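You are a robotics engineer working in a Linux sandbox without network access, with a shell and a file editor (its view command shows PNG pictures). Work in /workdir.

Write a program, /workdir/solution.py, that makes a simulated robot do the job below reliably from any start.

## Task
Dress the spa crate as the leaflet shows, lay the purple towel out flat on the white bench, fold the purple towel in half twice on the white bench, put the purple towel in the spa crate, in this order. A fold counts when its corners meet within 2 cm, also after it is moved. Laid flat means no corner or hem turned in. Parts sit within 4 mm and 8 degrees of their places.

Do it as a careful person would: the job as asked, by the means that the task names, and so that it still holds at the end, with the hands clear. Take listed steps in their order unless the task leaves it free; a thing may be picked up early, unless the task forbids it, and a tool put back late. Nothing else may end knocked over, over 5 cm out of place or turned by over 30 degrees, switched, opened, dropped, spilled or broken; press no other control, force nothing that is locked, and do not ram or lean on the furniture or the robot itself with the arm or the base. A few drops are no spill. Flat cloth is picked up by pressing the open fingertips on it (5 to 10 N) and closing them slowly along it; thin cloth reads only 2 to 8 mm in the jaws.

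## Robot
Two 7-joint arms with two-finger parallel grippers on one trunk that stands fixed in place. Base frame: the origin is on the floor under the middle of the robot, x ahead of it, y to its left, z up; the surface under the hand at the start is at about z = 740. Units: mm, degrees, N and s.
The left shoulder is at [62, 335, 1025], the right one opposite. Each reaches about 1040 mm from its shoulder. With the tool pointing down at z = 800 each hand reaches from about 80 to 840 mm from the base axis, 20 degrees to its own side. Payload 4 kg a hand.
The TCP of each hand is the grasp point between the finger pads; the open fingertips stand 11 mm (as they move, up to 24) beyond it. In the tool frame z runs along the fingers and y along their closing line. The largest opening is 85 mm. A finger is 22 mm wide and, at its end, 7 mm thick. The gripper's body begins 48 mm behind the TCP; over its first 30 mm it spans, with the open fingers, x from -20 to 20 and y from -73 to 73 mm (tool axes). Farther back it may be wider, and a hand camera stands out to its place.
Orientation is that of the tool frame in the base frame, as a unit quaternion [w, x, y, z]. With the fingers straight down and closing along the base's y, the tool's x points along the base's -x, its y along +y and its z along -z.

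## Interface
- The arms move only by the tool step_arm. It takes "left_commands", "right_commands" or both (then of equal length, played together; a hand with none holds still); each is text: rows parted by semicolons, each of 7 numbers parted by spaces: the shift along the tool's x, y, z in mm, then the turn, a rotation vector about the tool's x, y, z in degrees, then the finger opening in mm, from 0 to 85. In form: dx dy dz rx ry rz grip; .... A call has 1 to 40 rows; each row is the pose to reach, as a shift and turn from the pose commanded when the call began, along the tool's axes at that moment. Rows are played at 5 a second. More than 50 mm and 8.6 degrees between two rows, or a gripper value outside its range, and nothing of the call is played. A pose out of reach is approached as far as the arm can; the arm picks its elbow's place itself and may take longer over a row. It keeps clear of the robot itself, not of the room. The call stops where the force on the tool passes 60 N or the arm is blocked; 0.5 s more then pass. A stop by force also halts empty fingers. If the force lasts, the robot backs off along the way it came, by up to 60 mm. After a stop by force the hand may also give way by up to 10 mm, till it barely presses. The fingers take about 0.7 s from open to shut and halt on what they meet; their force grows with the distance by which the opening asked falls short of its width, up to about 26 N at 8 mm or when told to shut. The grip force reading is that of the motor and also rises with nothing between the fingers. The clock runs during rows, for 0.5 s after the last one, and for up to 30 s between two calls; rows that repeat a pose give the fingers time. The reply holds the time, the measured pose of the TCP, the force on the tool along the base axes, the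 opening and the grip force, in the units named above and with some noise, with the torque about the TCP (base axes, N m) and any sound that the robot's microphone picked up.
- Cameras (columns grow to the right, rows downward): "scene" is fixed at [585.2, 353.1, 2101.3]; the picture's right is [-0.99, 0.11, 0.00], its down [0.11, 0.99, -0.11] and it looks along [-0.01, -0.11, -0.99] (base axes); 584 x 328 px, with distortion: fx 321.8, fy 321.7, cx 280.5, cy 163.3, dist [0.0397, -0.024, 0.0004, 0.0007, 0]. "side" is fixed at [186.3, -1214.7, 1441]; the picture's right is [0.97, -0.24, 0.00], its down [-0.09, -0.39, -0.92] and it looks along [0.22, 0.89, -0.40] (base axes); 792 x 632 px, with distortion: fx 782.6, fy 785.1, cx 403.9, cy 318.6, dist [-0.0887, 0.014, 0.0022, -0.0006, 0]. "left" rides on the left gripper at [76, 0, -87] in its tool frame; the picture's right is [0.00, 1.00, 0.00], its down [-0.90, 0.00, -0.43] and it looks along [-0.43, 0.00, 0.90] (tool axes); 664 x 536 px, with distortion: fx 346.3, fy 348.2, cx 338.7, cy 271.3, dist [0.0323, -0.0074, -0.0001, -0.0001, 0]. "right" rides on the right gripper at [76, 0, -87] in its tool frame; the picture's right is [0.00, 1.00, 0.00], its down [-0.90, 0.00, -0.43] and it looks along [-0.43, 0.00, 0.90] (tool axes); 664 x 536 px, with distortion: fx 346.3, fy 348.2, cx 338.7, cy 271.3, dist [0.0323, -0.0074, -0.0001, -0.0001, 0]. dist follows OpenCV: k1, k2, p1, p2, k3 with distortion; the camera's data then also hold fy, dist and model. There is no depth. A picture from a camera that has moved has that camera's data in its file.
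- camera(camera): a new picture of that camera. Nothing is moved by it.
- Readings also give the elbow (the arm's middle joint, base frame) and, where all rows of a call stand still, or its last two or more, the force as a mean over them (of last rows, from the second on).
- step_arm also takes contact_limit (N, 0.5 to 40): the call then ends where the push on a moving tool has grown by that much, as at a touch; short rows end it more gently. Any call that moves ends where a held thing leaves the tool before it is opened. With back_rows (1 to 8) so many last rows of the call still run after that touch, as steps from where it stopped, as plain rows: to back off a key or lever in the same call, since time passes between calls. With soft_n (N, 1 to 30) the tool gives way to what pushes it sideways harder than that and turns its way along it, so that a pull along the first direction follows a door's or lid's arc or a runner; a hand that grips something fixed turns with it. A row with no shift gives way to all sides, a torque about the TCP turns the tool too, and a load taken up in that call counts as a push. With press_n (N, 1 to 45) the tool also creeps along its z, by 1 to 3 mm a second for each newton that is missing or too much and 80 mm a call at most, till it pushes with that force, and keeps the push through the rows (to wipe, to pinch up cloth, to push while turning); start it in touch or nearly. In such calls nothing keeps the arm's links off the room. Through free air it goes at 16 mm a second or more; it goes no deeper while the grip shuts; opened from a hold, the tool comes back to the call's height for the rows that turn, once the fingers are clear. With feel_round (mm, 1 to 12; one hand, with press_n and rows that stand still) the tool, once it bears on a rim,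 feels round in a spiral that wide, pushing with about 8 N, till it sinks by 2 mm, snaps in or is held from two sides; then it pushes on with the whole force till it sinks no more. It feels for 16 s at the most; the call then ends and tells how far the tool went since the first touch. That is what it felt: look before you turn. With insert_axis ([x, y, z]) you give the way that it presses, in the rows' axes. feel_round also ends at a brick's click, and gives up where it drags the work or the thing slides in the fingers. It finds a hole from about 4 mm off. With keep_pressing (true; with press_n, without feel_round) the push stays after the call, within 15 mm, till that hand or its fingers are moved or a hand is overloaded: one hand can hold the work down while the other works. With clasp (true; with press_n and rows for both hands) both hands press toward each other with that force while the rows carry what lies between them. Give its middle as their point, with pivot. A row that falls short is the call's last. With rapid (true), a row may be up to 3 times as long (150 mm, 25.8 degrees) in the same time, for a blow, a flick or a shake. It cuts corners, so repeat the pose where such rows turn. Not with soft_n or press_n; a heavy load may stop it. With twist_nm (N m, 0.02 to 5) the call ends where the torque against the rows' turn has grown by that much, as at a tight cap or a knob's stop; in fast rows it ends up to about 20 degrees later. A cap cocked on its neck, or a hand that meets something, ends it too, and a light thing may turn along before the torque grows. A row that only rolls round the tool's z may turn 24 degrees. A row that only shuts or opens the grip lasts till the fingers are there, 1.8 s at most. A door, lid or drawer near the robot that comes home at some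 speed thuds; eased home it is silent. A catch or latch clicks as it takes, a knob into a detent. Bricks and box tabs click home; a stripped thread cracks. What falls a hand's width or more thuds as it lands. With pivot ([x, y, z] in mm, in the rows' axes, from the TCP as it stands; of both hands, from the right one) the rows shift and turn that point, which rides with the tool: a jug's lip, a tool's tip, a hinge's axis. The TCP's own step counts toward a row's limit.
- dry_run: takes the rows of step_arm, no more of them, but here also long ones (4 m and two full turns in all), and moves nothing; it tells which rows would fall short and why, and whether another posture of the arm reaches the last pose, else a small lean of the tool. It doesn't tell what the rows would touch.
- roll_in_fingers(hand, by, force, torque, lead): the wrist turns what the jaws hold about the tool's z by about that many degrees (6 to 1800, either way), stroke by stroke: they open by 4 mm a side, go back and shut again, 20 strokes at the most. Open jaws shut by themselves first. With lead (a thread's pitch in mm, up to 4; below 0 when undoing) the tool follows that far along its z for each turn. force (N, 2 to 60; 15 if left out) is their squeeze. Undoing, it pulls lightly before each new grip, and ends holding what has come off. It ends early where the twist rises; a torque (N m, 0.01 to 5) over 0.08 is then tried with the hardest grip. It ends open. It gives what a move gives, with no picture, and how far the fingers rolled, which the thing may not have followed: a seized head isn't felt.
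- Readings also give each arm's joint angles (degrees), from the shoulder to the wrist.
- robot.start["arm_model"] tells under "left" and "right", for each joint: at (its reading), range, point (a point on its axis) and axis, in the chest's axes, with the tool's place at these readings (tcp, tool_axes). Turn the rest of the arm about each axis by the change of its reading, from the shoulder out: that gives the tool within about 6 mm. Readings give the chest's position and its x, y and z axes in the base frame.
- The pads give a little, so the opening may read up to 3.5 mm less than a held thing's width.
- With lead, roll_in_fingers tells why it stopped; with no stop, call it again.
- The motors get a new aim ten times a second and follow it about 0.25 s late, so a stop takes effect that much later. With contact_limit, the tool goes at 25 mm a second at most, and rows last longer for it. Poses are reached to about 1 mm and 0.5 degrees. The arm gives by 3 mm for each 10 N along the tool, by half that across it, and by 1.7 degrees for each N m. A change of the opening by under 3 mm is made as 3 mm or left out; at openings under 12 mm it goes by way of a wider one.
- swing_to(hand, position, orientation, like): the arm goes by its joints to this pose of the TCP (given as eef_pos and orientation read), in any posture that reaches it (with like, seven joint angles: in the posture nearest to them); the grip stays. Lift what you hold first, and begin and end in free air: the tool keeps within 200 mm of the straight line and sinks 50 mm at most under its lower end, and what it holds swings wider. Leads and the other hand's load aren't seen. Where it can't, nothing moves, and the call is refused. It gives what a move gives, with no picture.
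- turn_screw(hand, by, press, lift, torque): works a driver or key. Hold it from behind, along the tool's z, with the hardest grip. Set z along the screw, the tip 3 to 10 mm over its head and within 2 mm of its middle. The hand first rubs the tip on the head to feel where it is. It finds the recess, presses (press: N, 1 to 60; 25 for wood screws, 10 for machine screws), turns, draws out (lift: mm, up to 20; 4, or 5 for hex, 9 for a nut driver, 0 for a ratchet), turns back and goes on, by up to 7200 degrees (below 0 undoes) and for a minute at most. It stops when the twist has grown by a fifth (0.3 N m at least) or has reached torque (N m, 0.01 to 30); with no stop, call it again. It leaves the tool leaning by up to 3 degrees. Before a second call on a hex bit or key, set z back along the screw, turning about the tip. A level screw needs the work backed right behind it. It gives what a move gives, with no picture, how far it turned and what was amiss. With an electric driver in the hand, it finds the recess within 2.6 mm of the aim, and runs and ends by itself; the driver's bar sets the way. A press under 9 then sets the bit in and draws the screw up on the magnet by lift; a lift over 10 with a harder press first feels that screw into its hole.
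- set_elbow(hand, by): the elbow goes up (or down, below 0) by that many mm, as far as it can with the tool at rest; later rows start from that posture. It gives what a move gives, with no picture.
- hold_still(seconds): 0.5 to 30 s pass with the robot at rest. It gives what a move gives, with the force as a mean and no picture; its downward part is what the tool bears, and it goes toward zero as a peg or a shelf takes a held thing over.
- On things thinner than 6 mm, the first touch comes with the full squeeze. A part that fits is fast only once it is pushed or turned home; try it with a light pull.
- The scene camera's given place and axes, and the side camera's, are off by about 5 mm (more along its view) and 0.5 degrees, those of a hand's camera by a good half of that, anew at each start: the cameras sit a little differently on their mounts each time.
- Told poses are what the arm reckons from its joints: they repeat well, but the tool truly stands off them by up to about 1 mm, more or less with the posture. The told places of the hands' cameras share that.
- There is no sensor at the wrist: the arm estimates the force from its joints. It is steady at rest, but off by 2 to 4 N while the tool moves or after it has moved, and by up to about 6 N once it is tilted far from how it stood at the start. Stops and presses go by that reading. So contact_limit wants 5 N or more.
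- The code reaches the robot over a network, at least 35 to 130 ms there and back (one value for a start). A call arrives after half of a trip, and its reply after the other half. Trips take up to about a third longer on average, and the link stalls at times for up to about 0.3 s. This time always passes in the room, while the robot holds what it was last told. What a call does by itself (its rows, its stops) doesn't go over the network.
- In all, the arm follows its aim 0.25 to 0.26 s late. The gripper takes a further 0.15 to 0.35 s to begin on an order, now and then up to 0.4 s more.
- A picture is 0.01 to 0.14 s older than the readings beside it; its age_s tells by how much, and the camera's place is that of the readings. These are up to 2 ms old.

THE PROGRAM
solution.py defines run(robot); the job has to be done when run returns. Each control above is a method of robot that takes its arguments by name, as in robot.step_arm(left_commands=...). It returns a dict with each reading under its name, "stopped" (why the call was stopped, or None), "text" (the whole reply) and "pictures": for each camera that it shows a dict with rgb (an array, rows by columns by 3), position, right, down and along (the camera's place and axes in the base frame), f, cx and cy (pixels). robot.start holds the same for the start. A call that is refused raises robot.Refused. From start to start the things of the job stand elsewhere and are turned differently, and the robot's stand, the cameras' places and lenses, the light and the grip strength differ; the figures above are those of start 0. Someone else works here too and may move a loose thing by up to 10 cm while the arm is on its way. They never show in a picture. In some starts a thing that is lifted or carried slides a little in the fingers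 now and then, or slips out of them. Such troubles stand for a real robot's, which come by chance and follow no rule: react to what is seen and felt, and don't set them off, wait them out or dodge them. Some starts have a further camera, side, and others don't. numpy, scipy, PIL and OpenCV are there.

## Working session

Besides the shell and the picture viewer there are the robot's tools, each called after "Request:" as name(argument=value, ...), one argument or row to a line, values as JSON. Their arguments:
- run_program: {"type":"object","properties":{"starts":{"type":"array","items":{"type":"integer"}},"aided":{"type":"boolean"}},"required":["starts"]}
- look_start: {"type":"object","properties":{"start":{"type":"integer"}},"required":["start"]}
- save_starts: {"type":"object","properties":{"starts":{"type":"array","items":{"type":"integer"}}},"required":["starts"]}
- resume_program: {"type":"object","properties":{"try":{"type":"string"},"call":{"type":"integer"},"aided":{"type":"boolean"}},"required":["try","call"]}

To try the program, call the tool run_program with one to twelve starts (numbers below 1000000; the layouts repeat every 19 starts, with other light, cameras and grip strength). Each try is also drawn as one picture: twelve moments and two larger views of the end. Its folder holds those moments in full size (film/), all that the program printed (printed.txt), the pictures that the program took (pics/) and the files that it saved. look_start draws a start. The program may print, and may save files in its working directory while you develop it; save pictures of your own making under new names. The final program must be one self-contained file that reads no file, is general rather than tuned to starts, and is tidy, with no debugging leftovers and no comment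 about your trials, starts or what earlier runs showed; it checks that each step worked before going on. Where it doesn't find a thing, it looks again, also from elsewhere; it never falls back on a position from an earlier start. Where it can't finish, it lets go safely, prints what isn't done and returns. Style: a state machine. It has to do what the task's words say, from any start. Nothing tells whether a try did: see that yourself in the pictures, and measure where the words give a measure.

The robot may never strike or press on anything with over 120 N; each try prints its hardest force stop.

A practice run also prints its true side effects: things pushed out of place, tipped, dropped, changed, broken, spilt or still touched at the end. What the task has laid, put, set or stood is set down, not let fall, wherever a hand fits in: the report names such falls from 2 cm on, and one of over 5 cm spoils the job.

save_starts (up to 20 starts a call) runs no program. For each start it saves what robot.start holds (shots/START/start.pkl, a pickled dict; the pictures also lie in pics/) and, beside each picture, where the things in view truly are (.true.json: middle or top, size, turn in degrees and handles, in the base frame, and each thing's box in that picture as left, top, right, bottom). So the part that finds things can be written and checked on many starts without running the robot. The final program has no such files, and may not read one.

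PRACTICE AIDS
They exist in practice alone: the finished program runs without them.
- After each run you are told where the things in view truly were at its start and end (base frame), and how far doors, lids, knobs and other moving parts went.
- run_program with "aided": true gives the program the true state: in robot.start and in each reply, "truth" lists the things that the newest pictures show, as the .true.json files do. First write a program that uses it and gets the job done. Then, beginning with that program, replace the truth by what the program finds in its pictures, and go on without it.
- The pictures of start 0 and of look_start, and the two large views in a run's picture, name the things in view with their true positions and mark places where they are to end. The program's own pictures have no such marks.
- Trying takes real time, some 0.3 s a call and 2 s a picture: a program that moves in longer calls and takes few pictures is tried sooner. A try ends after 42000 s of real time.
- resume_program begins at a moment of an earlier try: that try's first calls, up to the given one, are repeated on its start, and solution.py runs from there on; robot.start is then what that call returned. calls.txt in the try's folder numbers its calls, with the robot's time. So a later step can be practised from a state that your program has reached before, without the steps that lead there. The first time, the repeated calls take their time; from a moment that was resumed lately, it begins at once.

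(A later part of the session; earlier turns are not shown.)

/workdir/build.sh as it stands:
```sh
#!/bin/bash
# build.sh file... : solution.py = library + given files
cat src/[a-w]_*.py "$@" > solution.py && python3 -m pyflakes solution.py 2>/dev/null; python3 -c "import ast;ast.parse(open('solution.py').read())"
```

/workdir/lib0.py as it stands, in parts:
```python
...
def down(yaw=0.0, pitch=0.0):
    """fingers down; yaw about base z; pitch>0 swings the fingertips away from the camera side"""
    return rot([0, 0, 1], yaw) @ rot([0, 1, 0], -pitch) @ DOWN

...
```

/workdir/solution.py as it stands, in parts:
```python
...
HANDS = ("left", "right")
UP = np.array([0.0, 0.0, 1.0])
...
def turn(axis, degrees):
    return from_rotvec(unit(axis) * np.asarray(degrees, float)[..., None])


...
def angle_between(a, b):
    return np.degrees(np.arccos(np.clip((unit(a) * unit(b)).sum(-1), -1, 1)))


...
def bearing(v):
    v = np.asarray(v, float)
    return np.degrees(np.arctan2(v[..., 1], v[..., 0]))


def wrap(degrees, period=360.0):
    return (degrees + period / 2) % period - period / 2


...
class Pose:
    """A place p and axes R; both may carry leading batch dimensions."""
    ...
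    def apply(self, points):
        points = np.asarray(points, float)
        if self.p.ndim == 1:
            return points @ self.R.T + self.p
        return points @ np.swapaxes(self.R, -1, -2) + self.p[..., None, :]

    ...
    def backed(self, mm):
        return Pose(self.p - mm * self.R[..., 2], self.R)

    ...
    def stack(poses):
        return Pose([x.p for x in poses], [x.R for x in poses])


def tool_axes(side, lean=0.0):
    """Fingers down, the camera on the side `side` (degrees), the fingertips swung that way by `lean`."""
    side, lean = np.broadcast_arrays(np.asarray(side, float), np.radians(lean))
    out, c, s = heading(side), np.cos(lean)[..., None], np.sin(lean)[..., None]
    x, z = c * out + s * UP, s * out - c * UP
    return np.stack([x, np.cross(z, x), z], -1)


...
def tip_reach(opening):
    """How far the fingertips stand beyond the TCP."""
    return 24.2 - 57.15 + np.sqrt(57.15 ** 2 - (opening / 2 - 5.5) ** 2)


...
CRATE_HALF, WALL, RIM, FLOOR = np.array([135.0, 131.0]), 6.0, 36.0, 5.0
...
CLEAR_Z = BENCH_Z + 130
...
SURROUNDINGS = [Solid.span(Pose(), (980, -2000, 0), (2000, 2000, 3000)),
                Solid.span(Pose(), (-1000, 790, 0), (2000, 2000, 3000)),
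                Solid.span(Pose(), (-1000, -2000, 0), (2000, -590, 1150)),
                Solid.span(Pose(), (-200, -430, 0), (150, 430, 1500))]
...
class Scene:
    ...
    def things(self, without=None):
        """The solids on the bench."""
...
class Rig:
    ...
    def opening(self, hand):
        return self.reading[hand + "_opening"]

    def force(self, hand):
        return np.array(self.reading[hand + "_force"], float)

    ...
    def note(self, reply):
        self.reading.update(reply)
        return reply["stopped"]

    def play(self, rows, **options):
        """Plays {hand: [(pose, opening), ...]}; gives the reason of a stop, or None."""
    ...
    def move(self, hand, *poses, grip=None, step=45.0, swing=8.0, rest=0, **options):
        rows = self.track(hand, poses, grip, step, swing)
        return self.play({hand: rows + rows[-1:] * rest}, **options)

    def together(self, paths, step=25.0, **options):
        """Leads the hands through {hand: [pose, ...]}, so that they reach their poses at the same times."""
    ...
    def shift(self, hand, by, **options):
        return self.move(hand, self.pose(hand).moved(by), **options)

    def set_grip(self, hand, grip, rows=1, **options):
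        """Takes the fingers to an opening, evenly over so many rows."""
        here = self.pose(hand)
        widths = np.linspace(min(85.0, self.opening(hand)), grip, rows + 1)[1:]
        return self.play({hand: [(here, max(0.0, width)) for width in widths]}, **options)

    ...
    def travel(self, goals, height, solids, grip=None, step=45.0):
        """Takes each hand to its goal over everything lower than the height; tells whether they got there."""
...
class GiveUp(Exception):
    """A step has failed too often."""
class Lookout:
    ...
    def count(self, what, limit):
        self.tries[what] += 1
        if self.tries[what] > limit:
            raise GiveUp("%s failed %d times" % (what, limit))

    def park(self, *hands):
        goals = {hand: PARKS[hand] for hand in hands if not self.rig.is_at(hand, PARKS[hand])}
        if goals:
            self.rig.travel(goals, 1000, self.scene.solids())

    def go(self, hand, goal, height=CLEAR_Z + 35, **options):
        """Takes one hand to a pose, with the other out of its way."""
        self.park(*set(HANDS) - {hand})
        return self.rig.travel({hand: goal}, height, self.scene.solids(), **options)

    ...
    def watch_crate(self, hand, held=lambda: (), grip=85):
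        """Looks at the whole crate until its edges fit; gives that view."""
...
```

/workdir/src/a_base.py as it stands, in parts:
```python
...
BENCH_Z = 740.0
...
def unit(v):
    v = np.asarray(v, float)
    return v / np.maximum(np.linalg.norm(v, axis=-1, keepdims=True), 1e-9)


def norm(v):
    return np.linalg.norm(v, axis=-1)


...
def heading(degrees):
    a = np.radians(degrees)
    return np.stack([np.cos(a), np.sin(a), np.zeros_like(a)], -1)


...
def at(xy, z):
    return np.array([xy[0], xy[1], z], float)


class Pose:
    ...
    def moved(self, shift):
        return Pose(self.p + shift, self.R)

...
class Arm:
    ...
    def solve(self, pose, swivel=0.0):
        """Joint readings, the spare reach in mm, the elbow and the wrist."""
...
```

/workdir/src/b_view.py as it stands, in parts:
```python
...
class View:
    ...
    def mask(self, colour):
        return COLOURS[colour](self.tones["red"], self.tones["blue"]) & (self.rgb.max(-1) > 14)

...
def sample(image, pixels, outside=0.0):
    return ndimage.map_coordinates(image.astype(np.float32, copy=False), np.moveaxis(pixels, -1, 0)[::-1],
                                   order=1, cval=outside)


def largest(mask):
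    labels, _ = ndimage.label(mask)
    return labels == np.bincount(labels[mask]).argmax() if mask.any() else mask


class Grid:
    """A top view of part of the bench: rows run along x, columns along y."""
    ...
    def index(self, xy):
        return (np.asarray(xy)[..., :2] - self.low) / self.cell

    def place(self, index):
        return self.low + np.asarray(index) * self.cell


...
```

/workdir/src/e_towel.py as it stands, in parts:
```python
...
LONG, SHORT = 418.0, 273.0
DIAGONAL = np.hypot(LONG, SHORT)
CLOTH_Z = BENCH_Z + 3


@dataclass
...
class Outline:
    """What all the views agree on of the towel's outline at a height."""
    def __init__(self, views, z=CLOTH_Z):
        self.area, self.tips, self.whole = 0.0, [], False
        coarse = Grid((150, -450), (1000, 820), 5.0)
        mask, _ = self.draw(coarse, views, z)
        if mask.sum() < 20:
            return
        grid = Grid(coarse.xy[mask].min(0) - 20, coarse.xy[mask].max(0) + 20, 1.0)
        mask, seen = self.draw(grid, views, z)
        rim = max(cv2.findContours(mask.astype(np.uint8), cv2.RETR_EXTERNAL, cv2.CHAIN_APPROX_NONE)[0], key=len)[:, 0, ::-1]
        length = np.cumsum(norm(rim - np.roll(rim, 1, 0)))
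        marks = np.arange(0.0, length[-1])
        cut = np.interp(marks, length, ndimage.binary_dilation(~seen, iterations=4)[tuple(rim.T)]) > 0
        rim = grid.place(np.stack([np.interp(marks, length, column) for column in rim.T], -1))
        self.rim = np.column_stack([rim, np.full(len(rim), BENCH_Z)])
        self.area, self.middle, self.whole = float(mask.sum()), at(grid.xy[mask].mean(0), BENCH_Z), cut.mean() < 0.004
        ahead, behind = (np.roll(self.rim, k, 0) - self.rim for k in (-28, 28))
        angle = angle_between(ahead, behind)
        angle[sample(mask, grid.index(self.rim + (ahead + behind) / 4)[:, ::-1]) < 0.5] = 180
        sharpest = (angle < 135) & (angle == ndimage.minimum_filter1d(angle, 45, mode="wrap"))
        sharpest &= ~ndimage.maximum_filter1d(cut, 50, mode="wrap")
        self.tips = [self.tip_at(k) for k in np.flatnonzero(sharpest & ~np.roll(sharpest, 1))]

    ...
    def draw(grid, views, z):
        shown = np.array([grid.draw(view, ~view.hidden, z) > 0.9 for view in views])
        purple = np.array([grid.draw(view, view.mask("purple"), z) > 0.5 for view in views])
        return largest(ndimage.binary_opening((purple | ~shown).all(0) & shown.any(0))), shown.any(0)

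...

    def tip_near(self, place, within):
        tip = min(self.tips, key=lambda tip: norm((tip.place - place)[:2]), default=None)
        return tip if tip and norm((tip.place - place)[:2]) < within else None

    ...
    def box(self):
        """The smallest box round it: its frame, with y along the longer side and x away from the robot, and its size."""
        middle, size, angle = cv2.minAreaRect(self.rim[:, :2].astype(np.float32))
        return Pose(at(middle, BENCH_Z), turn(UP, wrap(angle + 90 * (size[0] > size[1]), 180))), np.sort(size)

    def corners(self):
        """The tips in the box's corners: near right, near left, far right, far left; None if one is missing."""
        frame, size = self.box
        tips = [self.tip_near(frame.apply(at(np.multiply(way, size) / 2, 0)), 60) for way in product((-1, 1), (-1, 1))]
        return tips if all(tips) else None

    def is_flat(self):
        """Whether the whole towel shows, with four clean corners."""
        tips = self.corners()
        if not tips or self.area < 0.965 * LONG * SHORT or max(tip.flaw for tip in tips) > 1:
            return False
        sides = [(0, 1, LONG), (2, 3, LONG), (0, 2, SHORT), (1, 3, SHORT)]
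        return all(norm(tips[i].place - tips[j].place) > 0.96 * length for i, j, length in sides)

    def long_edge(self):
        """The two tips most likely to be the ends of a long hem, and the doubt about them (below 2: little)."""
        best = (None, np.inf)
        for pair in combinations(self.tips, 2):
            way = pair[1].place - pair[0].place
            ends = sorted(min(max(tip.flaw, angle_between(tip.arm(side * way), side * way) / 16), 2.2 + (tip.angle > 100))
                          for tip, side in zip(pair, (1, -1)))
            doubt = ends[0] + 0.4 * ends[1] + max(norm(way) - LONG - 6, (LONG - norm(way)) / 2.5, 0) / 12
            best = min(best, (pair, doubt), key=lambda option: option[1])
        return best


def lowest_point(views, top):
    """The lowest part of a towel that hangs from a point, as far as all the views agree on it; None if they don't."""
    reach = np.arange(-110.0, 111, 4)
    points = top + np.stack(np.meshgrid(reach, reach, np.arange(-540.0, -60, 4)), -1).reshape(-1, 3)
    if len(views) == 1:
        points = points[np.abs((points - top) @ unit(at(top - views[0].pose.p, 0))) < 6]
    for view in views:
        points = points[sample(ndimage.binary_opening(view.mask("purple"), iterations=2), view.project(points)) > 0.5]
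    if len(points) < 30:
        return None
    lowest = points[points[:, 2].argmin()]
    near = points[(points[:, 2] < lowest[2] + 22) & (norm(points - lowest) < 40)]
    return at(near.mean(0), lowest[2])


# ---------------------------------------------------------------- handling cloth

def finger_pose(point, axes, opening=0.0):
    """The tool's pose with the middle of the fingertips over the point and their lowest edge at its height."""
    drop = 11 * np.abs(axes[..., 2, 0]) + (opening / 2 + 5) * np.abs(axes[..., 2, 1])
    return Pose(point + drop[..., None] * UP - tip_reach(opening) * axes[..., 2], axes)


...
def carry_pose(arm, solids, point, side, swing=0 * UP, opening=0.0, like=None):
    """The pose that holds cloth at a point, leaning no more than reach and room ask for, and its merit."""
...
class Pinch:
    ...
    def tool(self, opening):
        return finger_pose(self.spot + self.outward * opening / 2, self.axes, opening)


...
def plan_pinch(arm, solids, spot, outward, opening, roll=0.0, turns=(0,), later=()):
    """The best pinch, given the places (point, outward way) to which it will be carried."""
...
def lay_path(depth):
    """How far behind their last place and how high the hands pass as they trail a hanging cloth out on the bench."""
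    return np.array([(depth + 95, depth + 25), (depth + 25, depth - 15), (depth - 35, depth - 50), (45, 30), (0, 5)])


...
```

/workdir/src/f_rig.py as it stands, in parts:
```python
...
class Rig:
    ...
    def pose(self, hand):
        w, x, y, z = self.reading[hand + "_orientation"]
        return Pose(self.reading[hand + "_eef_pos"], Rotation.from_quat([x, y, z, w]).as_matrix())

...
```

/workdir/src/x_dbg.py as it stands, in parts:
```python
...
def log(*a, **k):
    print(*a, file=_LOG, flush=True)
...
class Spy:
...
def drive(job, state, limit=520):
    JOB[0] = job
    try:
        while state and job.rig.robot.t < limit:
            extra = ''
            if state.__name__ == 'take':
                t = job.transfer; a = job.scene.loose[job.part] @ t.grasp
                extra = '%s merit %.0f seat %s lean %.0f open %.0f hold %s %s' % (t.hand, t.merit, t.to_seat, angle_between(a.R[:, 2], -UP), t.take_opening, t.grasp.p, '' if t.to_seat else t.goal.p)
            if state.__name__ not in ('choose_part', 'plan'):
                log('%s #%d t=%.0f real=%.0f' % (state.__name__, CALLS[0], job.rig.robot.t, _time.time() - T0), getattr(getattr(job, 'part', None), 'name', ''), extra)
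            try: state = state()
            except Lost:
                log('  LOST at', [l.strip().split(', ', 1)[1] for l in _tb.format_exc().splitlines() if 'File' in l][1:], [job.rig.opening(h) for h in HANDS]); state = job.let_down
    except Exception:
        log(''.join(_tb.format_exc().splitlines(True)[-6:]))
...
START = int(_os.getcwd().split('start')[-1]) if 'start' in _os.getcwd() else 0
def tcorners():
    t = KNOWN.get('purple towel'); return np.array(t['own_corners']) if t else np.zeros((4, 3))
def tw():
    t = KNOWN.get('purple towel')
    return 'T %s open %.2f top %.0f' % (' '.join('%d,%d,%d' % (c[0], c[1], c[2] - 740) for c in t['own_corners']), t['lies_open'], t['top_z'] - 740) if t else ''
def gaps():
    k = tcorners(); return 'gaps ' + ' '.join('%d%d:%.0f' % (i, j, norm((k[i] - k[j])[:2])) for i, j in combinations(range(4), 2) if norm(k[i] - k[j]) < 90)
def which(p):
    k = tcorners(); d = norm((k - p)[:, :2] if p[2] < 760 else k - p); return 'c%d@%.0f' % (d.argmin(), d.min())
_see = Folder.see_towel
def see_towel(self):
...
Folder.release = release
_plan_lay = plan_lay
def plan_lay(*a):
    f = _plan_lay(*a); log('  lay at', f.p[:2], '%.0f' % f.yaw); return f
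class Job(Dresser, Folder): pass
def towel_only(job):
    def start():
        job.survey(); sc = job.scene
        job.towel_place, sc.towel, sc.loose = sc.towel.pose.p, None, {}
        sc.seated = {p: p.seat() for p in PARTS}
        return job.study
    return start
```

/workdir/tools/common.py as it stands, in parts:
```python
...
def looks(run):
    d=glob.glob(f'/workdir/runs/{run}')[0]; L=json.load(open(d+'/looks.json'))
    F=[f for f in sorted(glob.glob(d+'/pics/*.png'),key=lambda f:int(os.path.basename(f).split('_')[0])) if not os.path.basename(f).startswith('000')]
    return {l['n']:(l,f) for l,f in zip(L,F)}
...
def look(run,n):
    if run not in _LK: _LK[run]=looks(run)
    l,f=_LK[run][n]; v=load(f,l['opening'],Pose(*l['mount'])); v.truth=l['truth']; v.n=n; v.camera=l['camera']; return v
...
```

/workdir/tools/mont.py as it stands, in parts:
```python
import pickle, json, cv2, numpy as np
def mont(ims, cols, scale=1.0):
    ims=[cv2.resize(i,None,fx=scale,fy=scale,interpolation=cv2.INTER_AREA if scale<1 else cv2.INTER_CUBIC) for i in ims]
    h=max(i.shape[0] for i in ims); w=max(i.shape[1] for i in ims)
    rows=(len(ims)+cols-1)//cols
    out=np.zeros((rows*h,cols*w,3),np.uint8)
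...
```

```bash
cd /workdir; python3 - <<'EOF'
import re
p='src/e_towel.py'; s=open(p).read()
s=s.replace('''        mask, seen = self.draw(grid, views, z)
''','''        mask, seen = self.draw(grid, views, z)
        self.grid, self.depth = grid, ndimage.distance_transform_edt(mask) - ndimage.distance_transform_edt(~mask)
''')
s=s.replace('''    def tip_near(self, place, within):''','''    def mismatch(self, view, place):
        """The share of the surroundings of a place in which a later view shows otherwise."""
        grid = Grid(place[:2] - 45, place[:2] + 45, 2.0)
        depth = sample(self.depth, self.grid.index(grid.xy)[..., ::-1], -20)
        clear = (grid.draw(view, ~view.hidden, CLOTH_Z) > 0.9) & ((depth > 6) | (depth < -14))
        wrong = (grid.draw(view, view.mask("purple"), CLOTH_Z) > 0.5) != (depth > 0)
        return max(wrong[part].sum() / (part.sum() + 30) for part in (clear & (depth > 0), clear & (depth < 0)))

    def tip_near(self, place, within):''')
a=s.index('def lowest_point'); b=s.index('# ---------------------------------------------------------------- handling cloth')
s=s[:a]+'''def lowest_point(views, guess):
    """Where the lines of sight to the lowest part of a hanging towel meet; None if a view doesn't show it."""
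    rays = [view.rays(np.argwhere(largest(ndimage.binary_opening(view.mask("purple"))))[:, ::-1]) for view in views]
    if min(map(len, rays)) < 300:
        return None
    for _ in range(3):
        across = []
        for view, lines in zip(views, rays):
            facing = unit(at(guess - view.pose.p, 0))
            points = lines * ((guess - view.pose.p) @ facing / np.maximum(lines @ facing, 0.05))[:, None]
            line = unit(points[points[:, 2] < points[:, 2].min() + 4].mean(0))
            across.append(np.eye(3) - np.outer(line, line))
        guess = np.linalg.solve(np.sum(across, 0), sum(part @ view.pose.p for part, view in zip(across, views)))
    return guess


'''+s[b:]
s=s.replace('''CLOTH_Z = BENCH_Z + 3
''','''CLOTH_Z = BENCH_Z + 3
BITE = 37.0
''')
open(p,'w').write(s)
EOF
cat > work/v3.py <<'EOF'
exec(open('/workdir/tools/common.py').read())
import re
for s in (0,1,3,4,8,11):
    run='013_start%d'%s; txt=open('runs/%s/log.txt'%run).read(); L=looks(run); out=[]
    sees=[int(x) for x in re.findall(r'see #(\d+)',txt)]
    for n in sees[:6]:
        ns=[k for k in sorted(L) if n-5<k<=n][-3:]; o=Outline([look(run,k) for k in ns]); nx=[k for k in sorted(L) if k>n][:1]
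        for k in nx:
            v=look(run,k); p=v.tool.p; t=min(o.tips,key=lambda t:norm((t.place-p)[:2]))
            if p[2]>900: continue
            m=o.mismatch(v,t.place); import copy; ms=[]
            for a in range(0,360,60):
                w=copy.copy(v); w.pose=v.pose.moved(30*heading(a)); ms.append(o.mismatch(w,t.place))
            out.append('%d:%.2f/%.2f'%(k,m,min(ms)))
    print(s,out)
EOF
python3 work/v3.py
```

```text
0 ['31:0.02/0.07']
1 ['31:0.00/0.13', '60:0.01/0.03', '72:0.00/0.15', '101:0.00/0.13', '128:0.00/0.14', '141:0.00/0.14']
3 ['33:0.00/0.14', '60:0.00/0.12', '73:0.00/0.12', '85:0.02/0.05', '112:0.00/0.18', '122:0.00/0.17']
4 ['32:0.02/0.14', '62:0.00/0.14', '84:0.00/0.11', '111:0.04/0.10', '123:0.06/0.09', '135:0.16/0.03']
8 ['31:0.00/0.18']
11 ['33:0.01/0.09', '60:0.00/0.08', '74:0.00/0.13', '92:0.00/0.15', '105:0.00/0.16', '119:0.00/0.17']
```

```bash
cd /workdir; cat > src/h_fold.py <<'EOF'


# ---------------------------------------------------------------- the job: the towel

HANG = np.array([520.0, 385.0, 1375.0])
CATCH = np.array([568.0, 418.0, 885.0])
CATCH_AXES = tool_axes(86, 74)
TUNE = dict(over1=0, shear=0, roll2=6, bite2=46, over2=0, z2=16, roll3=12, bite3=60, iron=12, press=-1, z1=9)


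class Lost(Exception):
    """The towel is not where it was seen, or not in the fingers."""


class TowelHands(Lookout):
    """Seeing, taking, carrying and laying down cloth."""

    def obstacles(self):
        return [*SURROUNDINGS, *self.scene.things()]

    def see_towel(self):
        """Looks from two sides, or more, until the whole outline shows."""
        views = []
        for _ in range(6):
            place = at(np.clip(self.towel_place[:2], (380, -50), (700, 600)), BENCH_Z)
            views = views[-2:] + [self.view("left", place, 520, 12, views[-2:], grip=85)]
            outline = Outline(views)
            if outline.area and outline.whole and len(views) > 1:
                self.outline, self.towel_place = outline, outline.middle
                return outline
            if not outline.area:
                self.park(*HANDS)
                outline, views = Outline([self.rig.look("scene")]), []
            self.towel_place = outline.middle if outline.area else at((450, 500), BENCH_Z)
        raise GiveUp("the towel doesn't show")

    def pinch(self, pinches, least=1.5):
        """Presses the open fingers on the cloth and sweeps the outer finger up to the inner one."""
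        rig, rows = self.rig, {}
        for hand, pinch in pinches.items():
            there = rig.travel({hand: pinch.tool(pinch.opening).moved(80 * UP)}, CLEAR_Z + 35, self.scene.solids(), pinch.opening)
            if not there or self.outline.mismatch(rig.look(hand), pinch.spot) > 0.2:
                raise Lost
            heights = np.array([56, 38, 24, 14, 7, 2, 0, 0]) + TUNE["press"]
            rows[hand] = [(pinch.tool(pinch.opening).moved(z * UP), pinch.opening) for z in heights]
        rig.play(rows)
        self.pressed = [(round(float(rig.force(hand)[2])), round(float(rig.pose(hand).p[2] - rows[hand][-1][0].p[2]), 1)) for hand in rows]
        for hand, pinch in pinches.items():
            start = rig.pose(hand).moved(-pinch.tool(pinch.opening).p)
            widths = np.linspace(pinch.opening, 14, int(pinch.opening - 14) // 7 + 1)[1:]
            steps = [(width, width) for width in widths] + [(10, 0), (6, 0), (4, 0), (4, 0)]
            rows[hand] = [(start.moved(pinch.tool(width).p), grip) for width, grip in steps]
        rig.play(rows)
        self.check_hold(*pinches, least=least)

    def check_hold(self, *hands, least=0.8):
        if min(map(self.rig.opening, hands)) < least:
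            raise Lost

    def carry(self, paths, step=25.0):
        """Carries cloth along {hand: [(point, the camera's side, swing), ...]}."""
        rig, poses = self.rig, {hand: [] for hand in paths}
        for hand, path in paths.items():
            pose = rig.pose(hand)
            for point, side, swing in path:
                pose = carry_pose(rig.arms[hand], self.obstacles(), point, side, swing, 45 * (point[2] < BENCH_Z + 35), pose)[0]
                poses[hand].append(pose)
        for _ in range(3):
            stopped = rig.together(poses, step)
            self.check_hold(*paths)
            if not stopped:
                return
            if "left the tool" not in stopped:
                break
            first = np.argmin(sum(norm(Pose.stack(poses[hand]).p - rig.pose(hand).p) for hand in poses))
            poses = {hand: poses[hand][first:] for hand in poses}
        raise Lost

    def held_point(self, hand):
        return self.rig.pose(hand).apply(tip_reach(0) * UP)

    def release(self, ways, opening=48.0, stroke=0.0):
        """Opens each hand toward one side, so that the cloth's edge springs out that way, and lifts it clear."""
        rig, rows = self.rig, {}
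        for hand, way in ways.items():
            here, now = rig.pose(hand), rig.opening(hand)
            widths = np.linspace(max(14, now + 6), opening, 3)[[0, 1, 2, 2, 2]]
            rows[hand] = [(here.moved(way * (width - now) / 2), width) for width in widths]
            lifts = ((0.5, 0), (1, 2), (1, 10), (1, 25), (1, 45), (1, 70), (1, 100))
            rows[hand] += [(rows[hand][4][0].moved(share * stroke * way + z * UP), opening) for share, z in lifts]
        rig.play(rows)

    def lay(self, frame, span, depth, flanks):
        """Trails the cloth that hangs between the hands out on the bench, and lets go."""
        trail = frame.R[:, 0]

        def paths(stations, swing):
            return {hand: [(frame.apply((back, side * span / 2, height)), frame.yaw + flanks[hand], swing * trail)
                           for back, height in stations] for hand, side in zip(HANDS, (1, -1))}

        stations = lay_path(depth)
        self.carry(paths(stations[:1] + (0, 25), 10), 35)
        self.rig.note(self.rig.robot.hold_still(seconds=1.0))
        self.carry(paths(stations, 15))
        self.release({hand: -trail for hand in HANDS}, stroke=TUNE["iron"])
        self.towel_place = frame.apply((depth / 2, 0, 0))

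    def lay_down(self):
        """Lays down what the hands still hold of the towel, and lifts them clear."""
        rig = self.rig
        shut = [hand for hand in HANDS if rig.grip[hand] == 0]
        holding = [hand for hand in shut if rig.opening(hand) > 0.8]
        high = any(self.held_point(hand)[2] > BENCH_Z + 40 for hand in holding)
        for hand in HANDS:
            if hand in shut and not (high and hand == holding[0]):
                self.release({hand: 0 * UP}, min(85, rig.opening(hand) + 30))
            if high and hand != holding[0]:
                self.park(hand)
        if high:
            hand = holding[0]
            point, side = self.held_point(hand), bearing(rig.pose(hand).R[:, 1]) + 90
            for point in (at(point, max(point[2], 1000)), at((520, 470), 1000), at((330, 440), BENCH_Z + 15)):
                rig.move(hand, carry_pose(rig.arms[hand], self.obstacles(), point, side)[0], step=30)
            self.release({hand: 0 * UP}, min(85, rig.opening(hand) + 30))
            self.towel_place = at((450, 460), BENCH_Z)


class Folder(TowelHands):
    """The states that spread the towel, fold it and put it in the crate."""

    folds, laid_areas = 0, ()

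    def let_down(self):
        self.lay_down()
        return self.study

    def study(self):
        """Chooses the next step from the towel's outline."""
        self.count("handling the towel", 40)
        outline = self.see_towel()
        if self.folds and outline.is_folded(self.folds):
            return self.fold_across if self.folds == 1 else self.stow
        self.folds = 0
        if outline.is_flat():
            return self.fold_lengthwise
        self.pair, doubt = outline.long_edge()
        stuck = len(self.laid_areas) > 1 and outline.area < min(self.laid_areas[-2] + 4000, 0.9 * LONG * SHORT)
        return self.spread if doubt < 3 and outline.area > 0.42 * LONG * SHORT and not stuck else self.hang

    def hang(self):
        """Takes the tip that stands out the most and holds the towel up by it."""
        rig, outline, options = self.rig, self.outline, []
        for tip in outline.tips:
            pinch = plan_pinch(rig.arms["left"], self.obstacles(), tip.place + 44 * tip.inward, -tip.inward, 52, turns=(0, 25, -25))
            spot = tuple(np.round(tip.place[:2] / 40))
            options.append((pinch.merit + norm(tip.place - outline.middle) - 0.5 * max(tip.angle - 95, 0) - 40 * self.tries[spot], spot, pinch))
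        _, spot, pinch = max(options, key=lambda option: option[0])
        self.tries[spot] += 1
        self.pinch({"left": pinch})
        rig.shift("left", 70 * UP, step=20)
        self.check_hold("left")
        rig.travel({"left": finger_pose(HANG, tool_axes(10, 35))}, 0, self.scene.solids(), step=35)
        self.check_hold("left")
        return self.catch

    def catch(self):
        """The lowest point of the hanging towel is a corner: the right hand takes it, and both lay the towel down."""
        rig, solids, low, offsets = self.rig, self.scene.solids(), at(CATCH, 1010), [105, -70]
        ahead, beside = unit(at(CATCH_AXES[:, 2], 0)), CATCH_AXES[:, 1]
        for _ in range(4):
            views = []
            for offset in offsets:
                rig.travel({"right": Pose(low - 185 * ahead + offset * beside + 85 * UP, CATCH_AXES)}, 0, solids, 85)
                views.append(rig.look("right"))
            low, offsets = lowest_point(views, low), offsets[::-1]
            if low is None or norm((low - CATCH)[:2]) > 160:
                raise Lost
            top = self.held_point("left") + CATCH - low
            top[2] = min(top[2], HANG[2])
            if norm(top - self.held_point("left")) < 30:
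                break
            low = low + top - self.held_point("left")
            self.carry({"left": [(top, 10, 0 * UP)]})
        tool = Pose(low + 22 * UP, CATCH_AXES).backed(2)
        rig.move("right", tool.backed(110), tool, step=20, rest=1)
        rig.set_grip("right", 16, rows=6)
        rig.set_grip("right", 0)
        self.check_hold(*HANDS)
        span, depth = norm(self.held_point("left") - self.held_point("right")) - 5, LONG * SHORT / DIAGONAL
        frame = plan_lay(rig.arms, self.scene, np.array([(-25, -span / 2 - 20), (depth, -100), (depth, 100), (-25, span / 2 + 20)]))
        self.lay(frame, span, depth, {"left": 0, "right": 90})
        self.laid_areas = ()
        return self.study

    def spread(self):
        """Takes the two ends of a long hem and lays the towel out from it."""
        rig, tips = self.rig, sorted(self.pair, key=lambda tip: -tip.place @ heading(80))
        along, depth = unit(tips[0].place - tips[1].place), SHORT - BITE
        inward = np.cross(UP, along) * np.sign(np.cross(UP, along) @ (self.outline.middle - tips[0].place))
        insets = [np.clip(40 / np.tan(np.radians(min(tip.angle, 89))), 22, 45) for tip in tips]
        span = min(norm(tips[0].place - tips[1].place) + 14, LONG) - sum(insets)
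        frame = plan_lay(rig.arms, self.scene, np.array([(-BITE, -LONG / 2), (depth, -LONG / 2), (depth, LONG / 2), (-BITE, LONG / 2)]))
        pinches = {}
        for hand, tip, inset, side in zip(HANDS, tips, insets, (1, -1)):
            hem = tip.arm(-side * along)
            square = np.cross(UP, hem) * np.sign(np.cross(UP, hem) @ tip.inward)
            turned = turn(UP, frame.yaw + 90 - bearing(along)) @ -square
            later = [(frame.apply((back, side * span / 2, height)), turned) for back, height in lay_path(depth)[[0, -1]]]
            pinches[hand] = plan_pinch(rig.arms[hand], self.obstacles(), tip.place + inset * hem + BITE * square, -square, BITE + 11,
                                       turns=(0, 20, -20), later=later)
        self.pinch(pinches)
        flanks = {hand: 90 * np.round(wrap(pinches[hand].side - bearing(along) + 90) / 90) for hand in HANDS}
        rig.together({hand: [rig.pose(hand).moved(50 * UP)] for hand in HANDS}, 20)
        self.check_hold(*HANDS)
        if max(tip.flaw for tip in tips) > 1:
            high = int(tips[1].angle < tips[0].angle)
            low = frame.apply((170, (2 * high - 1) * 70, 110))
            points = {HANDS[1 - high]: low, HANDS[high]: low + (1 - 2 * high) * 150 * frame.R[:, 1] + 290 * UP}
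            self.carry({hand: [(points[hand], frame.yaw + flanks[hand], 0 * UP)] for hand in HANDS}, 35)
        self.lay(frame, span, depth, flanks)
        self.laid_areas += (self.outline.area,)
        return self.study

    def fold_lengthwise(self):
        """Both hands take the near corners to the far ones."""
        rig, (frame, _), tips = self.rig, self.outline.box, self.outline.corners()
        ahead, left = frame.R.T[:2]
        near, far, pinches, goals = dict(zip(HANDS, tips[1::-1])), dict(zip(HANDS, tips[:1:-1])), {}, {}
        for hand, side in zip(HANDS, (1, -1)):
            spot = near[hand].place + 24 * near[hand].arm(-side * left) + BITE * near[hand].arm(ahead)
            goals[hand] = far[hand].place + 24 * far[hand].arm(-side * left) + (BITE - TUNE["over1"]) * far[hand].arm(-ahead) + TUNE["shear"] * left
            pinches[hand] = plan_pinch(rig.arms[hand], self.obstacles(), spot, -ahead, BITE + 11, later=[(goals[hand], -ahead)])
        self.pinch(pinches)
        stations = (0.04, 25, 0), (0.5, 100, 0), (0.75, 72, 5), (0.93, 34, 10), (1, TUNE["z1"], 10)
        self.carry({hand: [(pinch.spot + share * (goals[hand] - pinch.spot) + height * UP, pinch.side, -swing * ahead)
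                           for share, height, swing in stations] for hand, pinch in pinches.items()}, 18)
        self.release({hand: ahead for hand in HANDS})
        self.folds, self.towel_place = 1, frame.apply((SHORT / 4, 0, 0))
        return self.study

    def fold_across(self):
        """The left hand takes the strip's near end, draws the strip toward the crate as it lifts, and lays it on the far end."""
        rig, (frame, _), tips, bite = self.rig, self.outline.box, self.outline.corners(), TUNE["bite2"]
        ahead, left = frame.R.T[:2]
        spot = tips[2].place + 58 * unit(tips[0].place - tips[2].place) + bite * left
        later = [(spot + 200 * left + 25 * UP, -left)]
        pinch = plan_pinch(rig.arms["left"], self.obstacles(), spot, -left, bite + 14, TUNE["roll2"], later=later)
        self.pinch({"left": pinch}, least=6)
        self.carry({"left": [(pinch.spot + way * left + height * UP, pinch.side, 0 * UP) for way, height in ((0, 30), (0, 175), (80, 165))]}, 20)
        end = Outline([rig.look("left")], CLOTH_Z + 6).tip_near(tips[3].place - 110 * left, 80)
        if not end:
            raise Lost
        goal = end.place + 58 * end.arm(-ahead) + (bite - TUNE["over2"]) * end.arm(-left)
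        self.carry({"left": [(goal - back * left + height * UP, pinch.side, -swing * left)
                             for back, height, swing in ((100, 125, 5), (25, 55, 10), (0, TUNE["z2"], 10))]}, 15)
        self.release({"left": left}, 60)
        self.folds, self.towel_place = 2, goal - 60 * left
        return self.study

    def stow(self):
        """Takes the folded towel by its open end and lays it in the crate."""
        rig, arm, bite = self.rig, self.rig.arms["left"], TUNE["bite3"]
        (frame, size), tips = self.outline.box, self.outline.corners()
        self.watch_crate("left")
        left, crate, solids = frame.R[:, 1], self.scene.crate, self.obstacles()
        spot, depth, options = (tips[1].place + tips[3].place) / 2 - bite * left, size[1] - bite, []
        for sign, across in product((1, -1), (10, 20, 30, 40)):
            way = sign * crate.R[:, 1]
            goal = crate.apply((across, 5, FLOOR)) + (size[1] / 2 - bite) * way
            later = [(goal + 20 * UP, way), (goal - depth * way + 330 * UP, way)]
            pinch = plan_pinch(arm, solids, spot, left, bite + 14, TUNE["roll3"], later=later)
            options.append((pinch.merit - 0.2 * abs(across - 25) + 3 * sign, pinch, goal, way))
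        _, pinch, goal, way = max(options, key=lambda option: option[0])
        self.pinch({"left": pinch}, least=12)
        side = pinch.side + wrap(bearing(way) - bearing(left))
        self.carry({"left": [(pinch.spot - back * left + height * UP, pinch.side, 0 * UP)
                             for back, height in ((0, 30), (depth - 70, depth), (depth - 70, depth + 160))]}, 20)
        over = goal - (depth - 12) * way
        rig.travel({"left": carry_pose(arm, solids, at(over, BENCH_Z + depth + 160), side)[0]}, 0, solids, step=25)
        self.check_hold("left")
        self.carry({"left": [(goal - back * way + height * UP, side, 0 * UP) for back, height in
                             ((depth - 12, depth + 50), (depth - 12, depth + 5), (depth - 50, depth - 25), (50, 55), (0, 8))]}, 15)
        self.release({"left": way}, min(85, rig.opening("left") + 30))
        self.towel_place = crate.p
        return self.check_stowed

    def check_stowed(self):
        self.see_towel()
        self.park(*HANDS)
        return None
EOF
python3 - <<'EOF'
p='/workdir/src/e_towel.py'; s=open(p).read()
s=s.replace('''    def long_edge(self):''','''    def is_folded(self, folds):
        """Whether it has the shape of the towel after so many folds."""
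        size = self.box[1]
        return bool(self.corners()) and size[0] < 175 and (390 < size[1] < 450 if folds == 1 else 190 < size[1] < 260)

    def long_edge(self):''').replace("self.area < 0.965 * LONG","self.area < 0.975 * LONG")
open(p,'w').write(s)
p='/workdir/src/x_dbg.py'; s=open(p).read()
a=s.index('_see = Folder'); b=s.index('_plan_lay = ')
s=s[:a]+'''_see = TowelHands.see_towel
def see_towel(self):
    o = _see(self); pair, d = o.long_edge()
    log('  see #%d a%.3f box %s' % (CALLS[0], o.area / LONG / SHORT, o.box[1].round()), *([] if self.folds else ['doubt %.1f' % d, [which(t.place) for t in pair or ()]]), tw(), gaps()); return o
TowelHands.see_towel = see_towel
_pinch = TowelHands.pinch
def pinch(self, pinches, **k):
    text = ['%s %s %s lean %.0f m%.0f' % (h[0], p.spot[:2].round(), which(p.spot), angle_between(p.axes[:, 2], -UP), p.merit) for h, p in pinches.items()]; self.pressed = None
    try: _pinch(self, pinches, **k)
    finally: log('  pinch #%d' % CALLS[0], text, self.pressed, [self.rig.opening(h) for h in pinches])
TowelHands.pinch = pinch
_mis = Outline.mismatch
def mismatch(self, view, place):
    m = _mis(self, view, place)
    if m > 0.1: log('    mismatch #%d %.2f' % (view.n, m))
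    return m
Outline.mismatch = mismatch
_lowest = lowest_point
def lowest_point(views, top):
    r = _lowest(views, top); k = tcorners(); k = k[k[:, 2].argmin()]; log('    lowest #%d' % CALLS[0], k, 'err', None if r is None else (r - k).round()); return r
_release = TowelHands.release
def release(self, ways, *a, **k):
    log('  release #%d' % CALLS[0], [(h[0], self.held_point(h).round(), self.rig.opening(h), self.rig.force(h).round()) for h in ways]); _release(self, ways, *a, **k)
TowelHands.release = release
'''+s[b:]
s=s.replace("""'%d%d:%.0f' % (i, j, norm((k[i] - k[j])[:2])) for""","""'%d%d:%.0f' % (i, j, norm((k[i] - k[j])[:2])) for""")
s=s.replace("if state.__name__ not in ('choose_part', 'plan'):","if state.__name__ not in ('choose_part', 'plan', 'study', 'let_down'):")
open(p,'w').write(s)
EOF
cat > exp.py <<'EOF'
def run(robot):
    job = Job(Spy(robot))
    TUNE.update(roll3=(12, 20, 4)[START % 3], bite3=(60, 50)[START % 2], iron=(12, 0)[START // 2 % 2])
    log(TUNE)
    drive(job, towel_only(job), 420)
    job.rig.look('scene'); log('END', tw(), gaps())
EOF
./build.sh src/x_dbg.py exp.py; python3 -m pyflakes solution.py 2>/dev/null | head
```

```text
(no output)
```

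Request:
run_program(
  starts=[0,1,2,3,5,10],
  aided=true,
)

```text
start 0: the program ran to its end; ended at 423 s after 174 calls; force stops 0; side effects: guest towel is still touched; picture: runs/015_start0/film.png
truly, at the start (base frame, mm): spa crate middle [465.0, 143.0, 758.0], turned 110.0 degrees; citrus lotion bottle middle [389.0, -158.0, 795.0], turned -134.0 degrees; bath salts jar middle [537.0, -316.0, 774.0], turned -156.0 degrees; guest soap middle [604.0, -182.0, 782.0], turned -92.0 degrees; red votive candle middle [814.0, -5.0, 765.0], turned 92.0 degrees; yellow clip bow middle [713.0, -162.0, 761.0], turned 162.0 degrees; purple towel middle [573.0, 425.0, 761.0], its own corners [[469.0, 380.0, 745.0], [573.0, 347.0, 745.0], [685.0, 324.0, 746.0], [488.0, 408.0, 794.0]], 28% lying open; white bench top [588.0, 190.0, 740.0], turned -90.0 degrees; spa crate top [455.0, 171.0, 745.0], turned 110.0 degrees; spa crate leaflet middle [875.0, 261.0, 873.0], turned -84.0 degrees
truly, at the end (base frame, mm): spa crate middle [465.0, 143.0, 758.0], turned 110.0 degrees; citrus lotion bottle middle [389.0, -158.0, 795.0], turned -134.0 degrees; bath salts jar middle [537.0, -316.0, 774.0], turned -156.0 degrees; guest soap middle [604.0, -182.0, 782.0], turned -92.0 degrees; red votive candle middle [814.0, -5.0, 765.0], turned 92.0 degrees; yellow clip bow middle [713.0, -162.0, 761.0], turned 162.0 degrees; purple towel middle [528.0, 386.0, 1169.0], its own corners [[509.0, 449.0, 1235.0], [548.0, 389.0, 1360.0], [448.0, 353.0, 990.0], [552.0, 366.0, 938.0]], 12% lying open; white bench top [588.0, 190.0, 740.0], turned -90.0 degrees; spa crate top [455.0, 171.0, 745.0], turned 110.0 degrees

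start 1: the program ran to its end; ended at 314 s after 120 calls; force stops 0; side effects: none; picture: runs/015_start1/film.png
truly, at the start (base frame, mm): spa crate middle [498.0, 94.0, 758.0], turned 95.0 degrees; citrus lotion bottle middle [818.0, -87.0, 795.0], turned 10.0 degrees; bath salts jar middle [661.0, -314.0, 774.0], turned -65.0 degrees; guest soap middle [423.0, -134.0, 779.0], turned 36.0 degrees; red votive candle middle [723.0, -12.0, 765.0], turned 146.0 degrees; yellow clip bow middle [450.0, -218.0, 761.0], turned -7.0 degrees; purple towel middle [600.0, 444.0, 760.0], its own corners [[485.0, 409.0, 745.0], [581.0, 363.0, 746.0], [748.0, 367.0, 748.0], [516.0, 456.0, 783.0]], 28% lying open; white bench top [588.0, 190.0, 740.0], turned -90.0 degrees; spa crate top [496.0, 124.0, 745.0], turned 95.0 degrees; tulle frill middle [339.0, -638.0, 971.0]; tulle frill middle [337.0, -670.0, 975.0]; lilac gift bag back handle middle [545.0, -727.0, 1002.0], turned -91.0 degrees; lilac gift bag front handle middle [510.0, -736.0, 997.0], turned -89.0 degrees; fern gift bag back handle middle [317.0, -650.0, 1009.0], turned -90.0 degrees; peony gift bag back handle middle [472.0, -755.0, 1022.0], turned -92.0 degrees; bottle cap middle [442.0, -730.0, 914.0], turned -80.0 degrees
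truly, at the end (base frame, mm): spa crate middle [498.0, 94.0, 758.0], turned 95.0 degrees; citrus lotion bottle middle [818.0, -87.0, 795.0], turned 10.0 degrees; bath salts jar middle [661.0, -314.0, 774.0], turned -65.0 degrees; guest soap middle [423.0, -134.0, 779.0], turned 36.0 degrees; red votive candle middle [723.0, -12.0, 765.0], turned 146.0 degrees; yellow clip bow middle [450.0, -218.0, 761.0], turned -7.0 degrees; purple towel middle [492.0, 108.0, 757.0], its own corners [[394.0, 174.0, 757.0], [400.0, 184.0, 762.0], [390.0, 176.0, 748.0], [399.0, 160.0, 754.0]], 27% lying open; white bench top [588.0, 190.0, 740.0], turned -90.0 degrees; spa crate top [496.0, 124.0, 745.0], turned 95.0 degrees; tulle frill middle [339.0, -638.0, 971.0]; fern gift bag back handle middle [317.0, -650.0, 1009.0], turned -90.0 degrees; fern gift bag front handle middle [271.0, -655.0, 1003.0], turned -88.0 degrees; bottle cap middle [294.0, -616.0, 914.0], turned -83.0 degrees; tulle frill middle [337.0, -670.0, 975.0]; fern gift bow middle [253.0, -659.0, 986.0], turned -88.0 degrees; clear cap middle [300.0, -691.0, 934.0], turned -85.0 degrees

start 2: the program ran to its end; ended at 423 s after 177 calls; force stops 0; side effects: none; picture: runs/015_start2/film.png
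truly, at the start (base frame, mm): spa crate middle [526.0, 110.0, 758.0], turned -108.0 degrees; citrus lotion bottle middle [685.0, -315.0, 795.0], turned 58.0 degrees; bath salts jar middle [511.0, -144.0, 782.0], turned -65.0 degrees; guest soap middle [517.0, -242.0, 782.0], turned -43.0 degrees; red votive candle middle [696.0, -249.0, 765.0], turned -167.0 degrees; yellow clip bow middle [385.0, -219.0, 757.0], turned 78.0 degrees; purple towel middle [615.0, 377.0, 761.0], its own corners [[516.0, 322.0, 746.0], [622.0, 302.0, 744.0], [748.0, 299.0, 747.0], [550.0, 383.0, 792.0]], 28% lying open; white bench top [588.0, 190.0, 740.0], turned -90.0 degrees; spa crate top [517.0, 81.0, 745.0], turned -108.0 degrees; spa goods board middle [522.0, -184.0, 753.0], turned -89.0 degrees; spa crate leaflet middle [852.0, 277.0, 873.0], turned -89.0 degrees
truly, at the end (base frame, mm): spa crate middle [526.0, 110.0, 758.0], turned -108.0 degrees; citrus lotion bottle middle [685.0, -315.0, 795.0], turned 58.0 degrees; bath salts jar middle [511.0, -144.0, 782.0], turned -65.0 degrees; guest soap middle [517.0, -242.0, 782.0], turned -43.0 degrees; red votive candle middle [696.0, -249.0, 765.0], turned -167.0 degrees; yellow clip bow middle [385.0, -219.0, 757.0], turned 78.0 degrees; purple towel middle [501.0, 511.0, 753.0], its own corners [[571.0, 602.0, 743.0], [545.0, 601.0, 748.0], [565.0, 614.0, 744.0], [575.0, 606.0, 752.0]], 26% lying open; white bench top [588.0, 190.0, 740.0], turned -90.0 degrees; spa crate top [517.0, 81.0, 745.0], turned -108.0 degrees; tulle frill middle [339.0, -638.0, 971.0]; fern gift bag back handle middle [317.0, -650.0, 1009.0], turned -90.0 degrees; fern gift bag front handle middle [271.0, -655.0, 1003.0], turned -88.0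 degrees; bottle cap middle [294.0, -616.0, 914.0], turned -83.0 degrees; tulle frill middle [337.0, -670.0, 975.0]; fern gift bow middle [253.0, -659.0, 986.0], turned -88.0 degrees; lilac gift bag back handle middle [545.0, -727.0, 1002.0], turned -91.0 degrees

start 3: the program ran to its end; ended at 433 s after 179 calls; force stops 0; side effects: none; picture: runs/015_start3/film.png
truly, at the start (base frame, mm): spa crate middle [651.0, 79.0, 758.0], turned 90.0 degrees; citrus lotion bottle middle [755.0, -160.0, 795.0], turned 143.0 degrees; bath salts jar middle [494.0, -299.0, 763.0], turned 7.0 degrees; guest soap middle [390.0, 45.0, 774.0], turned -88.0 degrees; red votive candle middle [713.0, -283.0, 765.0], turned 96.0 degrees; yellow clip bow middle [446.0, -121.0, 761.0], turned -153.0 degrees; purple towel middle [633.0, 405.0, 759.0], its own corners [[519.0, 386.0, 745.0], [604.0, 336.0, 744.0], [734.0, 266.0, 743.0], [549.0, 428.0, 800.0]], 29% lying open; white bench top [588.0, 190.0, 740.0], turned -90.0 degrees; spa crate top [651.0, 109.0, 745.0], turned 90.0 degrees; spa goods board middle [492.0, -172.0, 753.0], turned -80.0 degrees
truly, at the end (base frame, mm): spa crate middle [651.0, 79.0, 758.0], turned 90.0 degrees; citrus lotion bottle middle [755.0, -160.0, 795.0], turned 143.0 degrees; bath salts jar middle [494.0, -299.0, 763.0], turned 7.0 degrees; guest soap middle [390.0, 45.0, 774.0], turned -88.0 degrees; red votive candle middle [713.0, -283.0, 765.0], turned 96.0 degrees; yellow clip bow middle [446.0, -121.0, 761.0], turned -153.0 degrees; purple towel middle [648.0, 92.0, 757.0], its own corners [[556.0, 170.0, 764.0], [555.0, 156.0, 757.0], [562.0, 148.0, 755.0], [550.0, 169.0, 749.0]], 27% lying open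; white bench top [588.0, 190.0, 740.0], turned -90.0 degrees; spa crate top [651.0, 109.0, 745.0], turned 90.0 degrees; tulle frill middle [339.0, -638.0, 971.0]; spa goods board middle [492.0, -172.0, 753.0], turned -80.0 degrees; fern gift bag back handle middle [317.0, -650.0, 1009.0], turned -90.0 degrees; fern gift bag front handle middle [271.0, -655.0, 1003.0], turned -88.0 degrees; bottle cap middle [294.0, -616.0, 914.0], turned -83.0 degrees; tulle frill middle [338.0, -669.0, 975.0]; spa crate leaflet middle [902.0, 210.0, 873.0], turned -90.0 degrees

start 5: the program ran to its end; ended at 329 s after 137 calls; force stops 0; side effects: none; picture: runs/015_start5/film.png
truly, at the start (base frame, mm): spa crate middle [538.0, 99.0, 758.0], turned -170.0 degrees; citrus lotion bottle middle [817.0, -119.0, 795.0], turned -86.0 degrees; bath salts jar middle [507.0, -303.0, 774.0], turned -117.0 degrees; guest soap middle [748.0, -211.0, 753.0], turned 119.0 degrees; red votive candle middle [599.0, -242.0, 773.0], turned 50.0 degrees; yellow clip bow middle [410.0, -170.0, 753.0], turned -28.0 degrees; purple towel middle [524.0, 422.0, 761.0], its own corners [[434.0, 364.0, 745.0], [543.0, 347.0, 746.0], [653.0, 344.0, 746.0], [454.0, 388.0, 809.0]], 27% lying open; white bench top [588.0, 190.0, 740.0], turned -90.0 degrees; spa crate top [508.0, 94.0, 745.0], turned -170.0 degrees; spa goods board middle [574.0, -174.0, 753.0], turned -90.0 degrees; spa crate leaflet middle [842.0, 230.0, 873.0], turned -88.0 degrees
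truly, at the end (base frame, mm): spa crate middle [538.0, 99.0, 758.0], turned -170.0 degrees; citrus lotion bottle middle [817.0, -119.0, 795.0], turned -86.0 degrees; bath salts jar middle [507.0, -303.0, 774.0], turned -117.0 degrees; guest soap middle [748.0, -211.0, 753.0], turned 119.0 degrees; red votive candle middle [599.0, -242.0, 773.0], turned 50.0 degrees; yellow clip bow middle [410.0, -170.0, 753.0], turned -28.0 degrees; purple towel middle [518.0, 89.0, 760.0], its own corners [[498.0, -32.0, 762.0], [456.0, -24.0, 749.0], [420.0, 112.0, 762.0], [481.0, -27.0, 748.0]], 27% lying open; white bench top [588.0, 190.0, 740.0], turned -90.0 degrees; spa crate top [508.0, 94.0, 745.0], turned -170.0 degrees; tulle frill middle [339.0, -638.0, 971.0]; fern gift bag back handle middle [317.0, -650.0, 1009.0], turned -90.0 degrees; fern gift bag front handle middle [271.0, -655.0, 1003.0], turned -88.0 degrees; bottle cap middle [294.0, -616.0, 914.0], turned -83.0 degrees; tulle frill middle [338.0, -669.0, 975.0]; fern gift bow middle [253.0, -659.0, 986.0], turned -88.0 degrees; clear cap middle [300.0, -691.0, 934.0], turned -85.0 degrees

start 10: the program ran to its end; ended at 459 s after 192 calls; force stops 0; side effects: none; picture: runs/015_start10/film.png
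truly, at the start (base frame, mm): spa crate middle [634.0, 65.0, 758.0], turned 102.0 degrees; citrus lotion bottle middle [414.0, -167.0, 795.0], turned 102.0 degrees; bath salts jar middle [584.0, -155.0, 782.0], turned -16.0 degrees; guest soap middle [489.0, -275.0, 774.0], turned 145.0 degrees; red votive candle middle [805.0, -183.0, 765.0], turned 175.0 degrees; yellow clip bow middle [671.0, -267.0, 758.0], turned 91.0 degrees; purple towel middle [620.0, 432.0, 762.0], its own corners [[528.0, 359.0, 746.0], [640.0, 362.0, 745.0], [761.0, 372.0, 746.0], [538.0, 406.0, 779.0]], 28% lying open; white bench top [588.0, 190.0, 740.0], turned -90.0 degrees; spa crate top [627.0, 95.0, 745.0], turned 102.0 degrees; tulle frill middle [339.0, -638.0, 971.0]; tulle frill middle [338.0, -669.0, 975.0]; lilac gift bag front handle middle [510.0, -736.0, 997.0], turned -89.0 degrees; lilac gift bag back handle middle [545.0, -727.0, 1002.0], turned -91.0 degrees; fern gift bag back handle middle [317.0, -650.0, 1009.0], turned -90.0 degrees; peony gift bag back handle middle [472.0, -755.0, 1022.0], turned -92.0 degrees; lilac gift bow middle [492.0, -754.0, 1000.0], turned -89.0 degrees
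truly, at the end (base frame, mm): spa crate middle [634.0, 65.0, 758.0], turned 102.0 degrees; citrus lotion bottle middle [414.0, -167.0, 795.0], turned 102.0 degrees; bath salts jar middle [584.0, -155.0, 782.0], turned -16.0 degrees; guest soap middle [489.0, -275.0, 774.0], turned 145.0 degrees; red votive candle middle [805.0, -183.0, 765.0], turned 175.0 degrees; yellow clip bow middle [671.0, -267.0, 758.0], turned 91.0 degrees; purple towel middle [306.0, 436.0, 746.0], its own corners [[221.0, 638.0, 772.0], [433.0, 524.0, 743.0], [255.0, 185.0, 743.0], [471.0, 351.0, 748.0]], 62% lying open; white bench top [588.0, 190.0, 740.0], turned -90.0 degrees; spa crate top [627.0, 95.0, 745.0], turned 102.0 degrees
```

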